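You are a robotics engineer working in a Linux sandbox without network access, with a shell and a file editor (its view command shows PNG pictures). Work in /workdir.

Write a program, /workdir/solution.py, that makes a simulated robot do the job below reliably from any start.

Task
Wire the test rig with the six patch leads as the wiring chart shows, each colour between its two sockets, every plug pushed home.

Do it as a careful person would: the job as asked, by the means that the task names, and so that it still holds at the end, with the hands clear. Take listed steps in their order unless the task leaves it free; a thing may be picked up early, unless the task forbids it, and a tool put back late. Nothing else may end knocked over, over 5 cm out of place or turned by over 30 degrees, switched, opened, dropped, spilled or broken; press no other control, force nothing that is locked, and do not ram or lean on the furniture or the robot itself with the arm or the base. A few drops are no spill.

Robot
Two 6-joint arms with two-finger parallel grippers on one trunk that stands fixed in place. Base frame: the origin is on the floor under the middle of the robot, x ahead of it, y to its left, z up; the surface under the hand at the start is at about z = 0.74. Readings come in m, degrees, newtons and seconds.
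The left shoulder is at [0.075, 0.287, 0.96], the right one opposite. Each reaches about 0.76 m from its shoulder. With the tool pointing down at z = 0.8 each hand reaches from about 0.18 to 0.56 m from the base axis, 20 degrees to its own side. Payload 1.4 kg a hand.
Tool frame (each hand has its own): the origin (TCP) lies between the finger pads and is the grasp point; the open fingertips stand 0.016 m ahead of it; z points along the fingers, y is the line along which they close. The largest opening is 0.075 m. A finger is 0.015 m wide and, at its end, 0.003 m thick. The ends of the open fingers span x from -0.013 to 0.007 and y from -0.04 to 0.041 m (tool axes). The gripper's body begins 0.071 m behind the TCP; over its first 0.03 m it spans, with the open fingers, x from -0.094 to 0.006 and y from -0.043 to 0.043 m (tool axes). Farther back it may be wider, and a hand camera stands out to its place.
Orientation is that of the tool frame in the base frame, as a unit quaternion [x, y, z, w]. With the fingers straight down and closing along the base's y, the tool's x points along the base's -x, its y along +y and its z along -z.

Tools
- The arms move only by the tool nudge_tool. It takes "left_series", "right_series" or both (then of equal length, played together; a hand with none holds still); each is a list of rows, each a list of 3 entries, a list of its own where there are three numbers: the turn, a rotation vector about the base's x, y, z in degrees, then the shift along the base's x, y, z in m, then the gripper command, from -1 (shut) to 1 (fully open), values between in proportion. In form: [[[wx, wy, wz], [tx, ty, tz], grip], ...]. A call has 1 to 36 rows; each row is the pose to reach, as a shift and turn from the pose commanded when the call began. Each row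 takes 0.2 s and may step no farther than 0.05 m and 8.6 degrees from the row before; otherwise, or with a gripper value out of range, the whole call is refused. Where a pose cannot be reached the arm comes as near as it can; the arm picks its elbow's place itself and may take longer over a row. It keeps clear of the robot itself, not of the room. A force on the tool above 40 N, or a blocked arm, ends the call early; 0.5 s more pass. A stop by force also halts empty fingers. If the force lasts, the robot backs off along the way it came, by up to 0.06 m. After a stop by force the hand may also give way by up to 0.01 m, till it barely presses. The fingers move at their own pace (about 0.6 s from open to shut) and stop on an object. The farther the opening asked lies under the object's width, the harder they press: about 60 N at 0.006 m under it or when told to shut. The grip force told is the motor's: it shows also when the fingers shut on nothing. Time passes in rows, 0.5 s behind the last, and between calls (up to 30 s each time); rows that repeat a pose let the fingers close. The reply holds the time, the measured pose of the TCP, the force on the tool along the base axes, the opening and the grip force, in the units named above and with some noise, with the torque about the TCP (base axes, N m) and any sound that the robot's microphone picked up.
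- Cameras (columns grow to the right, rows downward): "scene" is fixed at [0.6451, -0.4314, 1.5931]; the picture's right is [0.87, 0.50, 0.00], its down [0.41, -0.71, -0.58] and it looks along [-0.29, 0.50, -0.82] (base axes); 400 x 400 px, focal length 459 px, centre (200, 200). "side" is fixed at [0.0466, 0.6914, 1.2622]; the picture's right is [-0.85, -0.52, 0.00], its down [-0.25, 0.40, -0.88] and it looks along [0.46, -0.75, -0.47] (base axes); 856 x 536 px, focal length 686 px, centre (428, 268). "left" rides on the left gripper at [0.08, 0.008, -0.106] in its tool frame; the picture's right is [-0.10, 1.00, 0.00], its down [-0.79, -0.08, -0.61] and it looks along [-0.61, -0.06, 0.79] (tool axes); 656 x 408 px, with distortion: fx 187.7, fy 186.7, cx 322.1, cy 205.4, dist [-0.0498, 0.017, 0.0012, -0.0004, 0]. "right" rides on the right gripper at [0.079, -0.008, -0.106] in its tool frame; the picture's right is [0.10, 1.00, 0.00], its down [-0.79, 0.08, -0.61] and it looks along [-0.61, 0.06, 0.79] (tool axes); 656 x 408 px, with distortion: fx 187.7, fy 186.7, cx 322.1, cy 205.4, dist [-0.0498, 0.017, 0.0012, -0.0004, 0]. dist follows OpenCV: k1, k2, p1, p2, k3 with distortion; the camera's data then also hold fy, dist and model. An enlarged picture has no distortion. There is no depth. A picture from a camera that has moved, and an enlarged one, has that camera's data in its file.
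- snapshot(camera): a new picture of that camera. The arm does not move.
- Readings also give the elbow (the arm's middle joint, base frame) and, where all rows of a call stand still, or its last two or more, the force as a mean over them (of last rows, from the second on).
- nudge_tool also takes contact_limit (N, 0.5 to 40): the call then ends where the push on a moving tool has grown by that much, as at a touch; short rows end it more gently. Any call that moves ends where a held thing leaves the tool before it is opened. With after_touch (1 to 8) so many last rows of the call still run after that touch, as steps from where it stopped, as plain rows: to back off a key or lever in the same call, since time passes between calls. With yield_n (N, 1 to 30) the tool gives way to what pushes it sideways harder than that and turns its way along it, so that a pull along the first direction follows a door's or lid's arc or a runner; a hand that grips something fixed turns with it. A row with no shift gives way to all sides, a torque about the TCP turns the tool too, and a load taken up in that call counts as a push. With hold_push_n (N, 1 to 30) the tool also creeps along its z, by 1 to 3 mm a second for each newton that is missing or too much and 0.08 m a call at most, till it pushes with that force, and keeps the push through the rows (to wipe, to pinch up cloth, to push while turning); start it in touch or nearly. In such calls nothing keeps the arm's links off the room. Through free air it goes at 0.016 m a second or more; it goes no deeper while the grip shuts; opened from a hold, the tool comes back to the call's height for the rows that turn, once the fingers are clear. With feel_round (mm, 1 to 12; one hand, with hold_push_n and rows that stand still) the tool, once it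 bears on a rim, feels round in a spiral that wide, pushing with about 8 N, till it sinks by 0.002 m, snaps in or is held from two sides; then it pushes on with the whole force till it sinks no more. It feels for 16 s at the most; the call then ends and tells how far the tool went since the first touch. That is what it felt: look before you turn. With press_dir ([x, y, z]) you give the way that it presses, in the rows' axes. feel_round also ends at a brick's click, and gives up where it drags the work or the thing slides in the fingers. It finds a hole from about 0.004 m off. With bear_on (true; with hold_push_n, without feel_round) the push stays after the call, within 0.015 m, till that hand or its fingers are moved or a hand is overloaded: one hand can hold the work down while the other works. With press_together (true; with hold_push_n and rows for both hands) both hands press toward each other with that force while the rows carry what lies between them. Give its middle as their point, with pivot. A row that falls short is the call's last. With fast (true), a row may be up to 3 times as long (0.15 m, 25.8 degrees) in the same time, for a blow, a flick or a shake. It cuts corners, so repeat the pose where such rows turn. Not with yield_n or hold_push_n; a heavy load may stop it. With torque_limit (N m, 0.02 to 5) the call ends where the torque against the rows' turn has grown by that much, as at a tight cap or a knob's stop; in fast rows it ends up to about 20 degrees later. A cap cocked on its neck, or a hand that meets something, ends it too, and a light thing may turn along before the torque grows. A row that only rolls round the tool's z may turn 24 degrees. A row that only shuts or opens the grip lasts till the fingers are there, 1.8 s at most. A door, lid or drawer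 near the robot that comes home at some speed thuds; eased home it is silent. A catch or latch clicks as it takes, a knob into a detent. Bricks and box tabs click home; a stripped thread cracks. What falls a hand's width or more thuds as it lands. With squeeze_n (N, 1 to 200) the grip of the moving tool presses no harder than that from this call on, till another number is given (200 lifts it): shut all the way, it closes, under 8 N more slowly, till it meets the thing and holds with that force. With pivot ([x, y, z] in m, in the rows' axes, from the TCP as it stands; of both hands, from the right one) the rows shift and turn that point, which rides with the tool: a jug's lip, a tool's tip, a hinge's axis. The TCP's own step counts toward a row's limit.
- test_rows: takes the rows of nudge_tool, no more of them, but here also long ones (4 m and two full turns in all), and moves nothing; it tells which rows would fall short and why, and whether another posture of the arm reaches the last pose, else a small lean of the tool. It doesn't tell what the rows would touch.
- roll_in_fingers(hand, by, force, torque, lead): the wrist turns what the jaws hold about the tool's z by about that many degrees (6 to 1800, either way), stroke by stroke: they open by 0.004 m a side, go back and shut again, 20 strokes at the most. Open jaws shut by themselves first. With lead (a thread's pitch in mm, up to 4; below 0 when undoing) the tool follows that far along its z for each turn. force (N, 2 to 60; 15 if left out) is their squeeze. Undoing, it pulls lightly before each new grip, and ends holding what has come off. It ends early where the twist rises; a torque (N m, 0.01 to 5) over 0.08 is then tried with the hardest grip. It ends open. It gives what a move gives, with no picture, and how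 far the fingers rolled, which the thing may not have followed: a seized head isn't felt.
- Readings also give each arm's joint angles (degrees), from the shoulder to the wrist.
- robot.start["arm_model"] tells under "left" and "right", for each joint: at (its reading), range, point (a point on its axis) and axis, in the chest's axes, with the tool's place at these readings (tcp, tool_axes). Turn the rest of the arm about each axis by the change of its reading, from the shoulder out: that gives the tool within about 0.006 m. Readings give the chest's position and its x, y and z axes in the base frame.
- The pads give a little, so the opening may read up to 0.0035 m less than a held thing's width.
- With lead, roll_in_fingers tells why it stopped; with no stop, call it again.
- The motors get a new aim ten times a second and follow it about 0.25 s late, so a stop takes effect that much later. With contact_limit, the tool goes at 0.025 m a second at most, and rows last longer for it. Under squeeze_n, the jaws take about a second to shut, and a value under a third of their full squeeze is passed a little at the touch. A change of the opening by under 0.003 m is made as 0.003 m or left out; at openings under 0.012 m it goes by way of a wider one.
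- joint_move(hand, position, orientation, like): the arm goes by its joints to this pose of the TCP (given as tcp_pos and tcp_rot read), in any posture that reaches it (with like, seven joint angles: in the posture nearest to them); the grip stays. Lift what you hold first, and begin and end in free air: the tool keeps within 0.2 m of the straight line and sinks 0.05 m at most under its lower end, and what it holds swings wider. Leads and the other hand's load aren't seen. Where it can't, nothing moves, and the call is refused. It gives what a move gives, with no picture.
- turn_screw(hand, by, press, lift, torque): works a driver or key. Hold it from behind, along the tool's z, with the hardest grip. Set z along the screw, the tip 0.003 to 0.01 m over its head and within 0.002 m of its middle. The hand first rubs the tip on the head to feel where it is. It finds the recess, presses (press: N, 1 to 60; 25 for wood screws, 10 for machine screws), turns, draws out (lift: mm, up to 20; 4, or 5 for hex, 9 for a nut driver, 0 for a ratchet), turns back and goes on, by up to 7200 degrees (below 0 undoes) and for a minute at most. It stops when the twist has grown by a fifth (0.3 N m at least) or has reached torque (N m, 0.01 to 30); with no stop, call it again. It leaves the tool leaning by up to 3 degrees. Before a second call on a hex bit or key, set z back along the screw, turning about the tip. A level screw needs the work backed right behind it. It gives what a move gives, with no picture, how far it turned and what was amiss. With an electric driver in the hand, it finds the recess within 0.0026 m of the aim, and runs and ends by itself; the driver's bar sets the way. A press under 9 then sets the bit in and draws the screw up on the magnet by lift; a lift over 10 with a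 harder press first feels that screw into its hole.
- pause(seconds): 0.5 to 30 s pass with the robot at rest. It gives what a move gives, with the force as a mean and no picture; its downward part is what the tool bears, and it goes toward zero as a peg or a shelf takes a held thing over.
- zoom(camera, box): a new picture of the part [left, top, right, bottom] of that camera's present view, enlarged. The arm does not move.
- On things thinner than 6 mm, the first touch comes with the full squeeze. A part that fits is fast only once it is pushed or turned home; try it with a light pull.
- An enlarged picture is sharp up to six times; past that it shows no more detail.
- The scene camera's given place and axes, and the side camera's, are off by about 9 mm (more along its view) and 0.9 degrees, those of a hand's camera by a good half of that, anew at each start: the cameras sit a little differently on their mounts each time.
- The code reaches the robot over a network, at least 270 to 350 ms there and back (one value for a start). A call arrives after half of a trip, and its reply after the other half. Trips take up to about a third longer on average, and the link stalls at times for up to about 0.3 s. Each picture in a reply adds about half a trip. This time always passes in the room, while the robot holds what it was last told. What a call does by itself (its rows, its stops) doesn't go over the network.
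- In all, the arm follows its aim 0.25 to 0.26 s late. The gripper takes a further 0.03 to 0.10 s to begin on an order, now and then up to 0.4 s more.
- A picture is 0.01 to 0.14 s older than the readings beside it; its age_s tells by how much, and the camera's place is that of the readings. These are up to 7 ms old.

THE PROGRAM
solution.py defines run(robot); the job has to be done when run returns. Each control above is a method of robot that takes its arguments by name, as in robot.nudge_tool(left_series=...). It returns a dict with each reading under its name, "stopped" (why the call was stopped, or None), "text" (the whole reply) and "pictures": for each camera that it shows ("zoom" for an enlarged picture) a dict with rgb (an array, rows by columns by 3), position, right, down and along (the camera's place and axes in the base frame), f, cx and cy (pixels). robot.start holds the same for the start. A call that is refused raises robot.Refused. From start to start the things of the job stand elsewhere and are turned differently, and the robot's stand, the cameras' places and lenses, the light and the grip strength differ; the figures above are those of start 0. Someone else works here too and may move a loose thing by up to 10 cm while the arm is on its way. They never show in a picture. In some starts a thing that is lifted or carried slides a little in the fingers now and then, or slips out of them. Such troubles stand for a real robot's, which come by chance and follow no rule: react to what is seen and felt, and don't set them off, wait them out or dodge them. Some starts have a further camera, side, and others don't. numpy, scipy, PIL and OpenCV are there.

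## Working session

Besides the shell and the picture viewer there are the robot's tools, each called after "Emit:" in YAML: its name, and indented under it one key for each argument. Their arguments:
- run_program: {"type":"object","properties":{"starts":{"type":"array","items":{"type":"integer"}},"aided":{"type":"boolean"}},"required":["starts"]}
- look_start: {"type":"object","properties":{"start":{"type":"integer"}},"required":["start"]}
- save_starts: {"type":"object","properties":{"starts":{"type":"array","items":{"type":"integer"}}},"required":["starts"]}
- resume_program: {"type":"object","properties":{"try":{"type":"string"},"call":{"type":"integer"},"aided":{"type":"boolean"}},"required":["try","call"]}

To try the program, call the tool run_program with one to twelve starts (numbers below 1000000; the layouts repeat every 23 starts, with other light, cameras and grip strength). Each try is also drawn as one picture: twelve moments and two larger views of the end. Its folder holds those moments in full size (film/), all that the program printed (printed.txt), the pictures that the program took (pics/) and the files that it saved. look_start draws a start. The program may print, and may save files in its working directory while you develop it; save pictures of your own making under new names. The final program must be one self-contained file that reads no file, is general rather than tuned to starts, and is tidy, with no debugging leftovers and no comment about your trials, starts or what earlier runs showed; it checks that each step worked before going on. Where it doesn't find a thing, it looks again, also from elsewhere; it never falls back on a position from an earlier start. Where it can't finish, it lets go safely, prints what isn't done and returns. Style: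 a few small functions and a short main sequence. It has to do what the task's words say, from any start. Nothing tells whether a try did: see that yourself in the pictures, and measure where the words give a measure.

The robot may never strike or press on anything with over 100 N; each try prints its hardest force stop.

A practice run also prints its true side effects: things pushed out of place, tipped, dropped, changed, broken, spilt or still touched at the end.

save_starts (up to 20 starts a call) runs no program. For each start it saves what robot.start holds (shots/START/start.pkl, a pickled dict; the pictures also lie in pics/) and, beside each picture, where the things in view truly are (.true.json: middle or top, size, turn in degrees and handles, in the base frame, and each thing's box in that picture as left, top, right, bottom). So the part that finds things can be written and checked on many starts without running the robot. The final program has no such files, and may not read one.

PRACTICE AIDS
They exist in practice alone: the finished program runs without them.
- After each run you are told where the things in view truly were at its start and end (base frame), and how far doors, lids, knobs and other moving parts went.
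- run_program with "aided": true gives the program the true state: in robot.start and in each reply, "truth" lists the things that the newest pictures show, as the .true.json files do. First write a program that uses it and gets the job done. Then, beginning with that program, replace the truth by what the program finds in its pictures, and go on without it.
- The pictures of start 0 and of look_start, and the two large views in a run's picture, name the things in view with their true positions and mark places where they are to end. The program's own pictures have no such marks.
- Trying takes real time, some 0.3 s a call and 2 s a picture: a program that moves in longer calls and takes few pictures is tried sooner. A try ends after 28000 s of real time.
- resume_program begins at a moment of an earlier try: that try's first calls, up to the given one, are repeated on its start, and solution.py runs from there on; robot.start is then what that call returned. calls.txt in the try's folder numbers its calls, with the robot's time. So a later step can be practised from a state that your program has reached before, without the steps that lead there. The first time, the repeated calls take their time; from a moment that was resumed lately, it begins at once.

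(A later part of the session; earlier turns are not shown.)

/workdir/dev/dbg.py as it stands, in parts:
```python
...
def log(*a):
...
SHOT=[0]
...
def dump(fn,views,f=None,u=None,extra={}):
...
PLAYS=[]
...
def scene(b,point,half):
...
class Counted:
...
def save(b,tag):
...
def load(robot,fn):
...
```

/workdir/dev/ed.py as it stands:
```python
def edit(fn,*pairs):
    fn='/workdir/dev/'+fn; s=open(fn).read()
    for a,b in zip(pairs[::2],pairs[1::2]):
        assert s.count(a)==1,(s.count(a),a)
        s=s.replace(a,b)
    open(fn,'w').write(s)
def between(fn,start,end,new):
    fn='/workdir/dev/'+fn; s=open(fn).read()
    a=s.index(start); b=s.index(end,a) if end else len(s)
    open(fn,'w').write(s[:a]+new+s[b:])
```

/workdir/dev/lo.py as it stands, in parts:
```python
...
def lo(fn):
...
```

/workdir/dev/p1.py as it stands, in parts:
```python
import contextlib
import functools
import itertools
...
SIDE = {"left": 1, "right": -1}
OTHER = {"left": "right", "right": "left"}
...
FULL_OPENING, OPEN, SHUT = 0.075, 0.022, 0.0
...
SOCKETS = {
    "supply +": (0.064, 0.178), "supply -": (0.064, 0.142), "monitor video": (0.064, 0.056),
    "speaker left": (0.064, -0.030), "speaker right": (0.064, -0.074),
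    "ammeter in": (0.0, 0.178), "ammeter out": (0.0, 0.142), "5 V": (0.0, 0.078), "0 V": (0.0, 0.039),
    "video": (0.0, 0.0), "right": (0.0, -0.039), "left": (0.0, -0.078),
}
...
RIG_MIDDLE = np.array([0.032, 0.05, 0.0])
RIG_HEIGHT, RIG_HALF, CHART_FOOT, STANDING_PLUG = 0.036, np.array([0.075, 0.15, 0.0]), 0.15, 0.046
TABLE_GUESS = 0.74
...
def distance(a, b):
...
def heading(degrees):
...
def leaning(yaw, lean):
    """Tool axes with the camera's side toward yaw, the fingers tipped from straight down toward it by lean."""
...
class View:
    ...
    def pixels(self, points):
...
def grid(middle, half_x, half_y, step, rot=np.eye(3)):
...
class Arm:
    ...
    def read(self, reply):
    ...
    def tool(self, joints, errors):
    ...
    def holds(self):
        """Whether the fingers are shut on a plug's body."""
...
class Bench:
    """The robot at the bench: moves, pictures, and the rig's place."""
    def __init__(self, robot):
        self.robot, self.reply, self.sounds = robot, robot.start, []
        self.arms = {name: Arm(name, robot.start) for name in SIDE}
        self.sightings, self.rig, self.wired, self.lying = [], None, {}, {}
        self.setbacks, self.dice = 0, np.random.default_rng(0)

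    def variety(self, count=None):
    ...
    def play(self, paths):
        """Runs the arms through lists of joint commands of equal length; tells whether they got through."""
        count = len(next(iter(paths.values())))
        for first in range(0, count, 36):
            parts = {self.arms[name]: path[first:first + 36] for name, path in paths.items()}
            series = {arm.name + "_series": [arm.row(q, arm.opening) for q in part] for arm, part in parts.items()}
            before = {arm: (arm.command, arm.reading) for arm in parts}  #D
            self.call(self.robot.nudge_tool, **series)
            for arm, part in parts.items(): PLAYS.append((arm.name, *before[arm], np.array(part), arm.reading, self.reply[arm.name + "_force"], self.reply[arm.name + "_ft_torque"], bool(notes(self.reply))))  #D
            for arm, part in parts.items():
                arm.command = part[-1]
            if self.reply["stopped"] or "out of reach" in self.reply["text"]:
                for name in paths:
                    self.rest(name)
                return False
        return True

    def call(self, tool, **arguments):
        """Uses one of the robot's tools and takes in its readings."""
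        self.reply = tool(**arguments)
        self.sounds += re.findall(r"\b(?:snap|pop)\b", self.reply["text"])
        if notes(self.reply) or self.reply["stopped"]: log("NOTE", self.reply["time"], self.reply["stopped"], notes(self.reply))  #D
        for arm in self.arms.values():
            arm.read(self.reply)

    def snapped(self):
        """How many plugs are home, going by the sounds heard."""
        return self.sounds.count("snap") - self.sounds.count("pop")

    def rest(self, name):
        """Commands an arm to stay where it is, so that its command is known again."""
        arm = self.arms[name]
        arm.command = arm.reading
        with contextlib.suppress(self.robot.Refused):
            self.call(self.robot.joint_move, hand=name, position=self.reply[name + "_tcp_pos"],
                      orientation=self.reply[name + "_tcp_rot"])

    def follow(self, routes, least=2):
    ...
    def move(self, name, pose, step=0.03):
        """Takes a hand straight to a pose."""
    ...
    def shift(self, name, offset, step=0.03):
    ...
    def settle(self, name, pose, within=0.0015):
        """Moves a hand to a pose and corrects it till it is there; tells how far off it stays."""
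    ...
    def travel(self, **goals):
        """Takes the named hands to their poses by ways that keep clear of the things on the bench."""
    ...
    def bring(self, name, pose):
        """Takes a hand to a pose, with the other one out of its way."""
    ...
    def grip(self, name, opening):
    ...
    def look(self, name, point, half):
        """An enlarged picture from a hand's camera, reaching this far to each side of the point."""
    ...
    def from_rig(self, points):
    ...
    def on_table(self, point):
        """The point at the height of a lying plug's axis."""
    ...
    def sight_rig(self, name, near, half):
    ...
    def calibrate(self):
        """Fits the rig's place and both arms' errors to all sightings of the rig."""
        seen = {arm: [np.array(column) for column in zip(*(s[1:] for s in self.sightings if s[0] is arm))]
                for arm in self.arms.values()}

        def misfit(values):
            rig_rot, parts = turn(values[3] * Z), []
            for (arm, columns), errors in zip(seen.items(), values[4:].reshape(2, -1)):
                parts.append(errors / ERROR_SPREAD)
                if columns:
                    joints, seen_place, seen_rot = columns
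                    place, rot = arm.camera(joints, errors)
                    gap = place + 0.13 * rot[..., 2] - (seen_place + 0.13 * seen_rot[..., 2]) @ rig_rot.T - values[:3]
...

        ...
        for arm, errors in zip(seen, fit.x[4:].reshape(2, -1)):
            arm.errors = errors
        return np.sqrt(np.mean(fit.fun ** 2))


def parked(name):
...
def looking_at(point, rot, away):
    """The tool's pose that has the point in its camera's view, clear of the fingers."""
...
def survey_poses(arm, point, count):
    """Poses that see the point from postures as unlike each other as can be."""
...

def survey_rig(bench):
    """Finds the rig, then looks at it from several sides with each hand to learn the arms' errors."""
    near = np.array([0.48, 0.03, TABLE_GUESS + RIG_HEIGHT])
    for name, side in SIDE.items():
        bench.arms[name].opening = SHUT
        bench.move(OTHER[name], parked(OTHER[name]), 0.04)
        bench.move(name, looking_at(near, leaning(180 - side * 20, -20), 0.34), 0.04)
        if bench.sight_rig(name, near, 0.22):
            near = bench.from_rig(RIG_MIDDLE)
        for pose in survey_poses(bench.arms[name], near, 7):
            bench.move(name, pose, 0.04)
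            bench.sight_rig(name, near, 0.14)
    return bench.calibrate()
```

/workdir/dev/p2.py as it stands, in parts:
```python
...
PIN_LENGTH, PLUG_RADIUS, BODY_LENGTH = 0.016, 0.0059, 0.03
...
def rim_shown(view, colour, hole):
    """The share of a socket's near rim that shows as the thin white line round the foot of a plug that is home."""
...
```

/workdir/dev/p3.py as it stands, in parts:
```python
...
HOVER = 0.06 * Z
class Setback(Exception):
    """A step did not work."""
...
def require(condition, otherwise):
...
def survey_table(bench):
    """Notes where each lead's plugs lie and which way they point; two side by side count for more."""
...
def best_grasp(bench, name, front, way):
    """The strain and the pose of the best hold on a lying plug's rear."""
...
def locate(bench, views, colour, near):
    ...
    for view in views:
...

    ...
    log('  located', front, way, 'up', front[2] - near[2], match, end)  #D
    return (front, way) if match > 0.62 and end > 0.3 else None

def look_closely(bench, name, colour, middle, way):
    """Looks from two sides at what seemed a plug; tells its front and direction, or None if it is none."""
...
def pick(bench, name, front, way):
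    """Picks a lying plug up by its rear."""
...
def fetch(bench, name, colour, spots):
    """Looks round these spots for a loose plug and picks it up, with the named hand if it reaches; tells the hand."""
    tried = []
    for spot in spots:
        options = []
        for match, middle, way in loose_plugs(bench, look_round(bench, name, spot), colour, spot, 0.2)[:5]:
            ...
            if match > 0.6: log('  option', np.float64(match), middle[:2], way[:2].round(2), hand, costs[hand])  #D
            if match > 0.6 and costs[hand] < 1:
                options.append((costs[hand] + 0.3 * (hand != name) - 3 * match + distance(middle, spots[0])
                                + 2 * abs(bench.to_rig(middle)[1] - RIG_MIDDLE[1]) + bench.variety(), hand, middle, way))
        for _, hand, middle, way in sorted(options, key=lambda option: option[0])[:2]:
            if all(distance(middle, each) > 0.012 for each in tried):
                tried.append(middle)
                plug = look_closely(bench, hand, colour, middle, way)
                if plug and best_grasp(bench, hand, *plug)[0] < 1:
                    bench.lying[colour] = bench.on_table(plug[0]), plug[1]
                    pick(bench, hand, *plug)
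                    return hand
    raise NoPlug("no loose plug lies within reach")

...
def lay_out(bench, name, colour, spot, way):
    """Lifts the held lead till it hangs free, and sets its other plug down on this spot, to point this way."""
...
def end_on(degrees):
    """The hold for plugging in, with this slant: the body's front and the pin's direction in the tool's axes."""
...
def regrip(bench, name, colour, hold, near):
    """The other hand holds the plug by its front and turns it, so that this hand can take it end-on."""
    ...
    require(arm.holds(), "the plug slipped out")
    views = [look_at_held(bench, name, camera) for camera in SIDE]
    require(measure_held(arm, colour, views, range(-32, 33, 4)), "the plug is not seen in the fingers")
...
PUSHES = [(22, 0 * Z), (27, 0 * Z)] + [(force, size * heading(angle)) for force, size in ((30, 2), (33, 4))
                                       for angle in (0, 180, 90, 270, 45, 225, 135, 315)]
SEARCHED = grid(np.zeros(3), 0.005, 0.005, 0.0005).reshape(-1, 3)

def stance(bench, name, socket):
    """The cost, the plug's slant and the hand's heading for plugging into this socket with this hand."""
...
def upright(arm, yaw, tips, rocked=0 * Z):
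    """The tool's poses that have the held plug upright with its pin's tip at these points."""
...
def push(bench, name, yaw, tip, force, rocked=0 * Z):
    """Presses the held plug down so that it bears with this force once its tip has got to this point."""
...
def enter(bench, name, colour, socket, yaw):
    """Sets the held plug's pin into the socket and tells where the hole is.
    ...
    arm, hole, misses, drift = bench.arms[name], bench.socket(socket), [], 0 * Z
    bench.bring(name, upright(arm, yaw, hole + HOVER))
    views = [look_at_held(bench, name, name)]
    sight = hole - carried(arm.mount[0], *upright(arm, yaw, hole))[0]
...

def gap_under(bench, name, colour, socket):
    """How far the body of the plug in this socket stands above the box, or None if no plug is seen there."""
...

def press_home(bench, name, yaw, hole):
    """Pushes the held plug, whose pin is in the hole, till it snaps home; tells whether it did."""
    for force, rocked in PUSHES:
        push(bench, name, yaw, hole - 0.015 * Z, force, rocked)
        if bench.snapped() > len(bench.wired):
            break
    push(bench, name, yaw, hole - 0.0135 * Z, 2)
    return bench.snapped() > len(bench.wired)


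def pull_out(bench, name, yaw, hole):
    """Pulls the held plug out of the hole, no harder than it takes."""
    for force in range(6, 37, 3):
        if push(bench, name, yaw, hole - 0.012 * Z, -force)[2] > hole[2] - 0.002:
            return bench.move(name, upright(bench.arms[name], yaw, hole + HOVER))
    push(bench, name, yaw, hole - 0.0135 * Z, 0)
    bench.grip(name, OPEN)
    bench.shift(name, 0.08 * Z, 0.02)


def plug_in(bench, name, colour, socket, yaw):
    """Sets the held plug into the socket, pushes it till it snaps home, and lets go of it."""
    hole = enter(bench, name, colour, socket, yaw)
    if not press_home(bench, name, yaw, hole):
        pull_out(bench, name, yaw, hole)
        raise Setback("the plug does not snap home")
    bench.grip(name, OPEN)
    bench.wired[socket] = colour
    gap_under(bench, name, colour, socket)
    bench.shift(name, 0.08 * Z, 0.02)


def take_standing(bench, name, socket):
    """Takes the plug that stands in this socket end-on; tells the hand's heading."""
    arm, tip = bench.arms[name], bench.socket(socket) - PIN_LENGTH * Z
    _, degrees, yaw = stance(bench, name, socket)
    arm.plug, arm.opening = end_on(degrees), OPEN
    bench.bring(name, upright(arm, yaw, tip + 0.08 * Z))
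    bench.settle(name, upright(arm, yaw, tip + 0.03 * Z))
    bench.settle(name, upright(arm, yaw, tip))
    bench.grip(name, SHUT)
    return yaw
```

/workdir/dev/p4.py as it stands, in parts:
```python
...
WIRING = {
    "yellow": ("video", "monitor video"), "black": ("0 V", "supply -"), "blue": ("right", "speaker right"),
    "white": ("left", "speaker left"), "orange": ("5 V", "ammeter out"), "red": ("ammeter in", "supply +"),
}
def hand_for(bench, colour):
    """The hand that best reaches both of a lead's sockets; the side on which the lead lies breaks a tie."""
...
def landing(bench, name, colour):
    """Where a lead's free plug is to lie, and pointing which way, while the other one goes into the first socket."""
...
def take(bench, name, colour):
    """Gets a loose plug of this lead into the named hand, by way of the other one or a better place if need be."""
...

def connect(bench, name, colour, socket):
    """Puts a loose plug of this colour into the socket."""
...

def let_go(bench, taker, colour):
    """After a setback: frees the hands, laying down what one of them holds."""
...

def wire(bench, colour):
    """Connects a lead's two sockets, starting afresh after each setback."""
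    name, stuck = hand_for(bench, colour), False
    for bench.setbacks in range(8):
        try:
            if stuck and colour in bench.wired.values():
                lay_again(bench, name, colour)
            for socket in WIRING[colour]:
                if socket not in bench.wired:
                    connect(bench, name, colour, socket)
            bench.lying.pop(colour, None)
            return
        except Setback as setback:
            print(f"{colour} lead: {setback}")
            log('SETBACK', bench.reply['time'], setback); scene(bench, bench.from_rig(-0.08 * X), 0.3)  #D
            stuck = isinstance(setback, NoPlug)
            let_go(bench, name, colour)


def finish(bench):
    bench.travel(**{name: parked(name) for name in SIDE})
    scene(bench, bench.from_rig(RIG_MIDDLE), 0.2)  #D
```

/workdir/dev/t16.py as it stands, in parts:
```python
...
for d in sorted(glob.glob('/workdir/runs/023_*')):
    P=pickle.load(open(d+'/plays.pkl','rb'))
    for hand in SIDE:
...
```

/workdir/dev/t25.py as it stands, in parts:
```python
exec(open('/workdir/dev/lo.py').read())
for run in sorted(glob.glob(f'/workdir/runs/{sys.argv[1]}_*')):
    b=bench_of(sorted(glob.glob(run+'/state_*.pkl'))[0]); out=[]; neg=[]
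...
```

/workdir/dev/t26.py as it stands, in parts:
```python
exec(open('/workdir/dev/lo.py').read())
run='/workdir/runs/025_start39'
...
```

View /workdir/v/a.png

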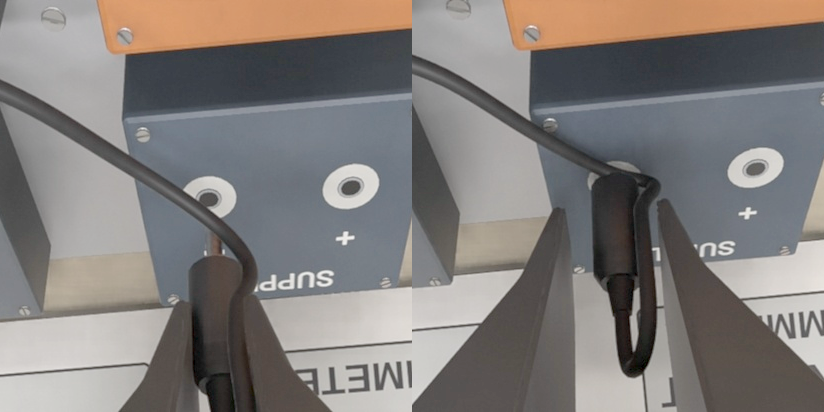

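```bash
cd /workdir; for f in p1 p2 p3 p4; do cp dev/$f.py dev_old/${f}_d.py; done; cat > /tmp/e.py <<'E'
import sys; sys.path.insert(0,'/workdir/dev')
from ed import *
edit('p1.py',
'''        self.robot, self.reply, self.sounds = robot, robot.start, []
''','''        self.robot, self.reply, self.sounds = robot, robot.start, set()
''',
'''        self.setbacks, self.dice = 0, np.random.default_rng(0)
''','''        self.tried, self.setbacks, self.dice = [], 0, np.random.default_rng(0)
''',
'''            self.call(self.robot.nudge_tool, **series)
''','''            done = self.call(self.robot.nudge_tool, **series)
''',
'''            if self.reply["stopped"] or "out of reach" in self.reply["text"]:
''','''            if not done:
''',
'''        """Uses one of the robot's tools and takes in its readings."""
        self.reply = tool(**arguments)
        self.sounds += re.findall(r"\\b(?:snap|pop)\\b", self.reply["text"])
''','''        """Uses one of the robot's tools and takes in its readings; tells whether it did all that was asked."""
        try:
            self.reply = tool(**arguments)
        except self.robot.Refused as e:  #D
            log('REFUSED', e); return False  #D
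        except self.robot.Refused:
            return False
        self.sounds.update(re.findall(r"\\b(?:snap|pop)\\b", self.reply["text"]))
''',
'''            arm.read(self.reply)

    def snapped(self):
        """How many plugs are home, going by the sounds heard."""
        return self.sounds.count("snap") - self.sounds.count("pop")
''','''            arm.read(self.reply)
        return not self.reply["stopped"] and "out of reach" not in self.reply["text"]

    def heard(self, sound):
        """Whether this sound came since it was last asked for: a plug snaps home and pops out."""
        came = sound in self.sounds
        self.sounds.discard(sound)
        return came
''',
'''        with contextlib.suppress(self.robot.Refused):
            self.call(self.robot.joint_move, hand=name, position=self.reply[name + "_tcp_pos"],
                      orientation=self.reply[name + "_tcp_rot"])
''','''        self.call(self.robot.joint_move, hand=name, position=self.reply[name + "_tcp_pos"],
                  orientation=self.reply[name + "_tcp_rot"])
''',
'import contextlib\n','')

edit('p3.py',
'''    return (front, way) if match > 0.62 and end > 0.3 else None''',
'''    return (front, way) if match > 0.62 and end > 0.3 and front[2] > near[2] - 0.006 else None''',
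'''    tried = []
    for spot in spots:
''','''    for spot in spots:
''',
'''            if match > 0.6 and costs[hand] < 1:
                options.append((costs[hand] + 0.3 * (hand != name) - 3 * match + distance(middle, spots[0])
''','''            tries = sum(distance(middle, each) < 0.015 for each in bench.tried)
            if match > 0.6 and costs[hand] < 1 and tries < 2:
                options.append((costs[hand] + 0.3 * (hand != name) + 0.5 * tries - 3 * match + distance(middle, spots[0])
''',
'''            if all(distance(middle, each) > 0.012 for each in tried):
                tried.append(middle)
                plug = look_closely(bench, hand, colour, middle, way)
                if plug and best_grasp(bench, hand, *plug)[0] < 1:
                    bench.lying[colour] = bench.on_table(plug[0]), plug[1]
                    pick(bench, hand, *plug)
                    return hand
    raise NoPlug''','''            bench.tried.append(middle)
            plug = look_closely(bench, hand, colour, middle, way)
            if plug and best_grasp(bench, hand, *plug)[0] < 1:
                bench.lying[colour] = bench.on_table(plug[0]), plug[1]
                pick(bench, hand, *plug)
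                bench.tried.clear()
                return hand
    bench.tried.clear()
    raise NoPlug''',
'''    bench.bring(name, upright(arm, yaw, hole + HOVER))
    views = [look_at_held''','''    views = [look_at_held''')
between('p3.py','def gap_under',None,'''def press_home(bench, name, yaw, hole):
    """Pushes the held plug, whose pin is in the hole, till it snaps home and once more; tells whether it did."""
    home = False
    for force, rocked in PUSHES:
        home = bench.heard("snap")
        push(bench, name, yaw, hole - 0.015 * Z, force, rocked * (not home))
        if home:
            break
    push(bench, name, yaw, hole - 0.0135 * Z, 2)
    return bench.heard("snap") or home


def release(bench, name):
    bench.grip(name, OPEN)
    bench.shift(name, 0.08 * Z, 0.02)


def pull_out(bench, name, yaw, hole):
    """Pulls the held plug out of the hole, no harder than it takes; tells whether it came out."""
    for force in range(6, 37, 3):
        if push(bench, name, yaw, hole - 0.012 * Z, -force)[2] > hole[2] - 0.002:
            bench.move(name, upright(bench.arms[name], yaw, hole + HOVER))
            return bench.heard("pop") or bench.arms[name].holds()
    push(bench, name, yaw, hole - 0.0135 * Z, 0)
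    release(bench, name)
    return False


def take_standing(bench, name, socket):
    """Shuts the fingers end-on on the plug that stands in this socket; tells the hand's heading."""
    arm, tip = bench.arms[name], bench.socket(socket) - PIN_LENGTH * Z
    _, degrees, yaw = stance(bench, name, socket)
    arm.plug, arm.opening = end_on(degrees), OPEN
    bench.bring(name, upright(arm, yaw, tip + 0.08 * Z))
    bench.settle(name, upright(arm, yaw, tip + 0.03 * Z))
    bench.settle(name, upright(arm, yaw, tip))
    bench.grip(name, SHUT)
    return yaw


def leave_seated(bench, name, colour, socket):
    """Lets go of a plug that is home and draws back; tells whether no cable is seen caught under it."""
    hole, rims = bench.socket(socket), []
    bench.grip(name, OPEN)
    for step in (0.08 * Z, 0.05 * SIDE[name] * Y - 0.02 * X, 0 * Z):
        if max(rims, default=0) < CLEAR_RIM or 1:
            view = bench.look(name, hole + 0.008 * Z, 0.04)
            rims.append(rim_shown(view, colour, hole))
            SHOT[0] += 1; dump('r%03d.pkl' % SHOT[0], [view], hole, None, dict(colour=colour))  #D
            bench.shift(name, step, 0.02)
    log('  rims', np.array(rims))  #D
    return max(rims) >= CLEAR_RIM
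''')
edit('p3.py','''SEARCHED = grid(''','''CLEAR_RIM = 0.88
SEARCHED = grid(''')

between('p4.py','def connect(','def let_go','''def plug_in(bench, name, colour, socket, yaw):
    """Pushes the held plug home in the socket, laying out a lead that is loose; tells whether it looks well seated."""
    approach = HOVER
    if colour not in bench.wired.values():
        lay_out(bench, name, colour, *landing(bench, name, colour))
        approach = 0.03 * (Z - X)
    bench.bring(name, upright(bench.arms[name], yaw, bench.socket(socket) + approach))
    bench.heard("snap")
    hole = enter(bench, name, colour, socket, yaw)
    if not press_home(bench, name, yaw, hole):
        pull_out(bench, name, yaw, hole)
        raise Setback("the plug does not snap home")
    bench.wired[socket] = colour
    return leave_seated(bench, name, colour, socket)


def plug_anew(bench, name, socket):
    """Pulls a seated plug out and plugs it in again."""
    log('== again', bench.reply['time'], socket)  #D
    yaw = take_standing(bench, name, socket)
    require(pull_out(bench, name, yaw, bench.socket(socket)), "the plug does not come out")
    colour = bench.wired.pop(socket)
    require(bench.arms[name].holds(), "the plug slipped out")
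    plug_in(bench, name, colour, socket, yaw)


def connect(bench, name, colour, socket):
    """Puts a loose plug of this colour into the socket."""
    _, degrees, yaw = stance(bench, name, socket)
    log('==', bench.reply['time'], colour, socket, name, _, degrees, yaw, bench.socket(socket))  #D
    take(bench, name, colour)
    regrip(bench, name, colour, end_on(degrees), bench.socket(WIRING[colour][0]) * [1, 1, 0] + [-0.15, 0, 0.88])
    if not plug_in(bench, name, colour, socket, yaw):
        plug_anew(bench, name, socket)
    scene(bench, bench.socket(socket) - 0.06 * X, 0.25); save(bench, socket)  #D


def mend(bench):
    """After a plug was heard to pop out: feels for it, the latest first, and presses it home or counts it as loose."""
    for socket, colour in reversed(list(bench.wired.items())):
        name, hole = hand_for(bench, colour), bench.socket(socket)
        yaw = take_standing(bench, name, socket)
        if bench.arms[name].holds():
            push(bench, name, yaw, hole - 0.015 * Z, 30)
            push(bench, name, yaw, hole - 0.0135 * Z, 2)
        else:
            del bench.wired[socket]
        release(bench, name)
        if bench.heard("snap") or socket not in bench.wired:
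            return


''')
between('p4.py','def wire(',None,'''def wire(bench, colour):
    """Connects what is open of a lead, starting afresh after each setback and laying it out anew if that is no help."""
    name, stuck = hand_for(bench, colour), False
    for bench.setbacks in range(8):
        seated = [socket for socket in WIRING[colour] if socket in bench.wired]
        try:
            if stuck and len(seated) == 1:
                plug_anew(bench, name, *seated)
            for socket in WIRING[colour]:
                if socket not in bench.wired:
                    connect(bench, name, colour, socket)
            bench.lying.pop(colour, None)
            return
        except Setback as setback:
            print(f"{colour} lead: {setback}")
            log('SETBACK', bench.reply['time'], setback); scene(bench, bench.from_rig(-0.08 * X), 0.3)  #D
            stuck = isinstance(setback, NoPlug) or bench.setbacks % 4 == 3
            let_go(bench, name, colour)


def run(robot):
    bench = Bench(robot)
    if survey_rig(bench):
        survey_table(bench)
        save(bench, 'surveyed')  #D
        for colour in 2 * list(WIRING):
            wire(bench, colour)
            if bench.heard("pop"):
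                mend(bench)
        bench.travel(**{name: parked(name) for name in SIDE})
    left_open = [socket for socket in SOCKETS if socket not in bench.wired]
    print("Not done, no plug is home in: " + ", ".join(left_open) if left_open else "All twelve plugs are home.")
''')
between('p1.py','def survey_rig(',None,'''def survey_rig(bench):
    """Finds the rig and looks at it from all sides with each hand to learn the arms' errors; tells whether it did."""
    guess = np.array([0.48, 0.03, TABLE_GUESS + RIG_HEIGHT])
    for name, side in SIDE.items():
        arm, near = bench.arms[name], guess if bench.rig is None else bench.from_rig(RIG_MIDDLE)
        arm.opening = SHUT
        bench.move(OTHER[name], parked(OTHER[name]), 0.04)
        for offset in (0 * Z, 0.06 * X, -0.06 * X, 0.1 * Y, -0.1 * Y):
            bench.move(name, looking_at(near + offset, leaning(180 - side * 20, -20), 0.34), 0.04)
            if bench.sight_rig(name, near + offset, 0.22):
                break
        else:
            return False
        near = bench.from_rig(RIG_MIDDLE)
        for count in (7, 12):
            if len(arm.casts) < 5:
                for pose in survey_poses(arm, near, count):
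                    bench.move(name, pose, 0.04)
                    bench.sight_rig(name, near, 0.14)
    bench.calibrate()
    return True
''')
edit('p1.py','''            arm.errors = errors
        return np.sqrt(np.mean(fit.fun ** 2))
''','''            arm.errors = errors
        log('calib', np.sqrt(np.mean(fit.fun ** 2)), self.rig, [len(arm.casts) for arm in seen])  #D
''')
E
python3 /tmp/e.py && cat > dev/r.sh <<'E'
#!/bin/bash
# r.sh - : whole job with logs;  r.sh RUN/state_N.pkl 'python statements' : resume from a state (b = bench)
cd /workdir; S=$1; shift
cat > /tmp/m.py <<EOT


whole = run
def run(robot):
    import traceback
    robot=Counted(robot); np.set_printoptions(suppress=True,precision=3,linewidth=200,legacy='1.25')
    try:
        if '$S'=='-': whole(robot)
        else:
            b=load(robot,'/workdir/runs/$S'); b.sounds=set(); b.__dict__.setdefault('tried',[])
            exec("""$*""",globals(),dict(b=b))
        r=robot.snapshot(camera='scene'); log('END',r.get('time'))
    except Exception as e:
        log(traceback.format_exc()); print('CRASH',repr(e)[:100])
    pickle.dump(PLAYS,open('plays.pkl','wb'))
EOT
dev/mk.sh dev/p1.py dev/p2.py dev/p3.py dev/p4.py dev/dbg.py /tmp/m.py
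E
grep -h calib runs/025_*/log.txt; python3 - <<'E'
import pickle,glob
for f in glob.glob('/workdir/runs/025_*/state_49.pkl')+glob.glob('/workdir/runs/025_*/state_5[0-5].pkl'):
    d=pickle.load(open(f,'rb'))[0]; print(f[-25:],[len(a['casts']) for a in d['arms'].values()])
E
dev/r.sh 025_start39/state_294.pkl "print(leave_seated(b,'left','black','supply -')); plug_anew(b,'left','supply -')"; sed -n 290,296p runs/025_start39/calls.txt | cut -c1-100
```

```text
calib 1.1553 [0.4957, 0.0614, 0.7746, 2.2135]
calib 0.8161 [0.3888, -0.1212, 0.7768, -1.5941]
calib 0.7297 [0.3991, -0.0166, 0.7751, -1.3771]
calib 0.8991 [0.5035, 0.0319, 0.7762, -1.3519]
calib 0.8972 [0.3994, -0.0521, 0.7761, 1.2562]
calib 0.6893 [0.4987, -0.1578, 0.7761, 0.0394]
/025_start39/state_49.pkl [8, 7]
/025_start24/state_49.pkl [6, 8]
290 612.3 s nudge_tool
291 613.8 s nudge_tool
292 614.1 s zoom
293 616.3 s nudge_tool
294 616.7 s zoom
295 620.1 s nudge_tool
296 623.2 s nudge_tool
```

```bash
cd /workdir; dev/r.sh 025_start39/state_294.pkl "plug_anew(b,'left','supply -')"
```

```text
(no output)
```

Emit:
resume_program:
  try: "025_start39"
  call: 294
  aided: true

```text
start 39: the program ran to its end; ended at 676 s after 35 calls; force stops 0; side effects: none; picture: runs/026_start39/film.png
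truly, at the start (base frame, m): red patch lead middle [0.479, -0.187, 0.742]; red plug middle [0.586, -0.212, 0.746], turned 86.0 degrees; red plug middle [0.589, -0.178, 0.746], turned 86.0 degrees; orange patch lead middle [0.318, 0.425, 0.742]; orange plug middle [0.4, 0.349, 0.746], turned 56.0 degrees; orange plug middle [0.419, 0.377, 0.746], turned 56.0 degrees; black patch lead middle [0.418, 0.129, 0.744]; black plug middle [0.416, 0.239, 0.746], turned -166.0 degrees; black plug middle [0.383, 0.231, 0.746], turned -166.0 degrees; yellow patch lead middle [0.378, 0.053, 0.742]; yellow plug middle [0.3, -0.026, 0.746], turned -36.0 degrees; yellow plug middle [0.328, -0.046, 0.746], turned -36.0 degrees; white patch lead middle [0.423, 0.333, 0.742]; white plug middle [0.521, 0.316, 0.746], turned 70.0 degrees; white plug middle [0.533, 0.348, 0.746], turned 70.0 degrees; blue patch lead middle [0.286, -0.107, 0.742]
truly, at the end (base frame, m): red patch lead middle [0.479, -0.187, 0.742]; red plug middle [0.586, -0.212, 0.746], turned 86.0 degrees; red plug middle [0.589, -0.178, 0.746], turned 86.0 degrees; orange patch lead middle [0.318, 0.425, 0.742]; orange plug middle [0.4, 0.349, 0.746], turned 56.0 degrees; orange plug middle [0.419, 0.377, 0.746], turned 56.0 degrees; black patch lead middle [0.52, 0.124, 0.81]; black plug middle [0.562, 0.182, 0.783], turned 71.0 degrees; black plug middle [0.498, 0.079, 0.783], turned -86.0 degrees; yellow patch lead middle [0.572, 0.066, 0.798]; yellow plug middle [0.498, 0.04, 0.783], turned -97.0 degrees; yellow plug middle [0.562, 0.096, 0.783], turned -39.0 degrees; white patch lead middle [0.423, 0.333, 0.742]; white plug middle [0.521, 0.316, 0.746], turned 70.0 degrees; white plug middle [0.533, 0.348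, 0.746], turned 70.0 degrees; blue patch lead middle [0.286, -0.107, 0.742]
```

```bash
cd /workdir; cut -c1-150 runs/026_start39/log.txt; cat > dev/t27.py <<'E'
exec(open('/workdir/dev/lo.py').read())
rows=[]
for run in sorted(glob.glob(f'/workdir/runs/{sys.argv[1]}_*')):
    ims=[]
    for fn in sorted(glob.glob(run+'/r*.pkl')):
        (v,),h,u,ex=lo(fn); r=rim_shown(v,ex['colour'],h); p=h+0.006*Z
        c=v.pixels(p); s=v.focal*0.022/((p-v.place)@v.rot[:,2]); M=np.array([[s/65,0,c[0]-s],[0,s/65,c[1]-s]])
        im=np.ascontiguousarray(cv2.warpAffine((255*np.clip(v.rgb/255,0,1)**0.7).astype(np.uint8),M,(130,130),flags=cv2.WARP_INVERSE_MAP|cv2.INTER_LINEAR)[...,::-1])
        cv2.putText(im,'%.2f'%r,(2,12),0,0.45,(0,255,0) if r>=0.88 else (0,0,255),1); ims.append((r,im))
    for k in range(0,len(ims),3):
        if len(sys.argv)<3 or min(r for r,_ in ims[k:k+3])<float(sys.argv[2]): rows.append(np.hstack([im for _,im in ims[k:k+3]]))
rows+=[0*rows[0]]*(-len(rows)%4)
cv2.imwrite('/workdir/v/a.png',np.vstack([np.hstack(rows[k:k+4]) for k in range(0,len(rows),4)]))
E
python3 dev/t27.py 026 && echo ok
```

```text
== again 616.3 supply -
  push 630.3 -6 [0.0, 0.0] [0.2609, 1.1327, -3.8168] [-2.3, 0.1, -6.7] 0.0115
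  push 631.9 -9 [0.0, 0.0] [0.6299, 0.969, -4.0718] [-1.6, -0.1, -8.7] 0.0115
  push 633.6 -12 [0.0, 0.0] [1.0292, 1.3627, -3.5009] [-3.6, 0.2, -12.0] 0.0115
NOTE 635.3 None ['heard: pop']
  push 635.3 -15 [0.0, 0.0] [-47.786, 5.5604, 69.6183] [-1.3, 0.4, -0.3] 0.0115
  held [-0.6115, 0.7971, -1.4111] slant 20.0 19.9 0.1546 0.5625
  ring [-0.8607, -0.0652, 0.0] 0.8928
  down 0 [0.0, 0.0, 0.0] [-1.4242, 2.6118, 0.0] 0.1232
  push 647.4 11 [0.0, 0.0] [-1.3279, 2.1, 7.8566] [-2.1, 0.9, 13.4] 0.0115
  down 1 [0.0, 0.0, 0.0] [0.7602, -1.4211, 0.0] 0.1844
  push 654.0 11 [0.0, 0.0] [-0.3229, -0.0138, 8.0082] [3.0, -0.6, 14.1] 0.0115
  down 2 [0.0, 0.0, 0.0] [0.1345, 0.3186, 0.0] -0.6532
  push 660.1 11 [0.0, 0.0] [-2.1973, -0.8948, -3.78] [6.2, -0.6, 10.0] 0.0115
  in 2 [-2.257, -1.0701, -9.78]
NOTE 662.6 None ['heard: snap']
  push 662.6 22 [0.0, 0.0] [2.3217, -1.1279, 0.71] [-0.5, 0.0, 21.4] 0.0115
  push 664.4 27 [0.0, 0.0] [4.1913, -1.3046, -3.1458] [-1.7, 0.2, 25.6] 0.0115
  push 667.7 2 [0.0, 0.0] [1.0768, 0.3579, -2.1002] [-2.7, 0.5, 0.4] 0.0115
  rims [0.800599992275238, 0.8666999936103821, 0.9333000183105469]
END None
ok
```

View /workdir/v/a.png

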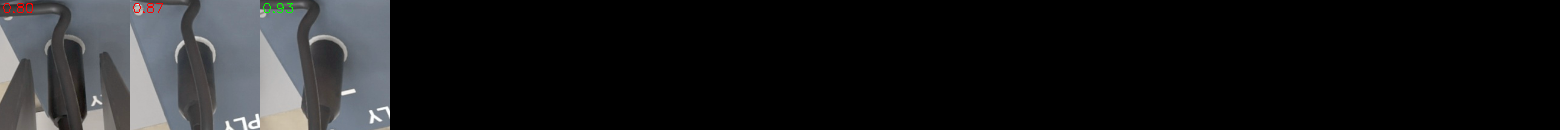

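```bash
cd /workdir; dev/r.sh -
```

```text
(no output)
```

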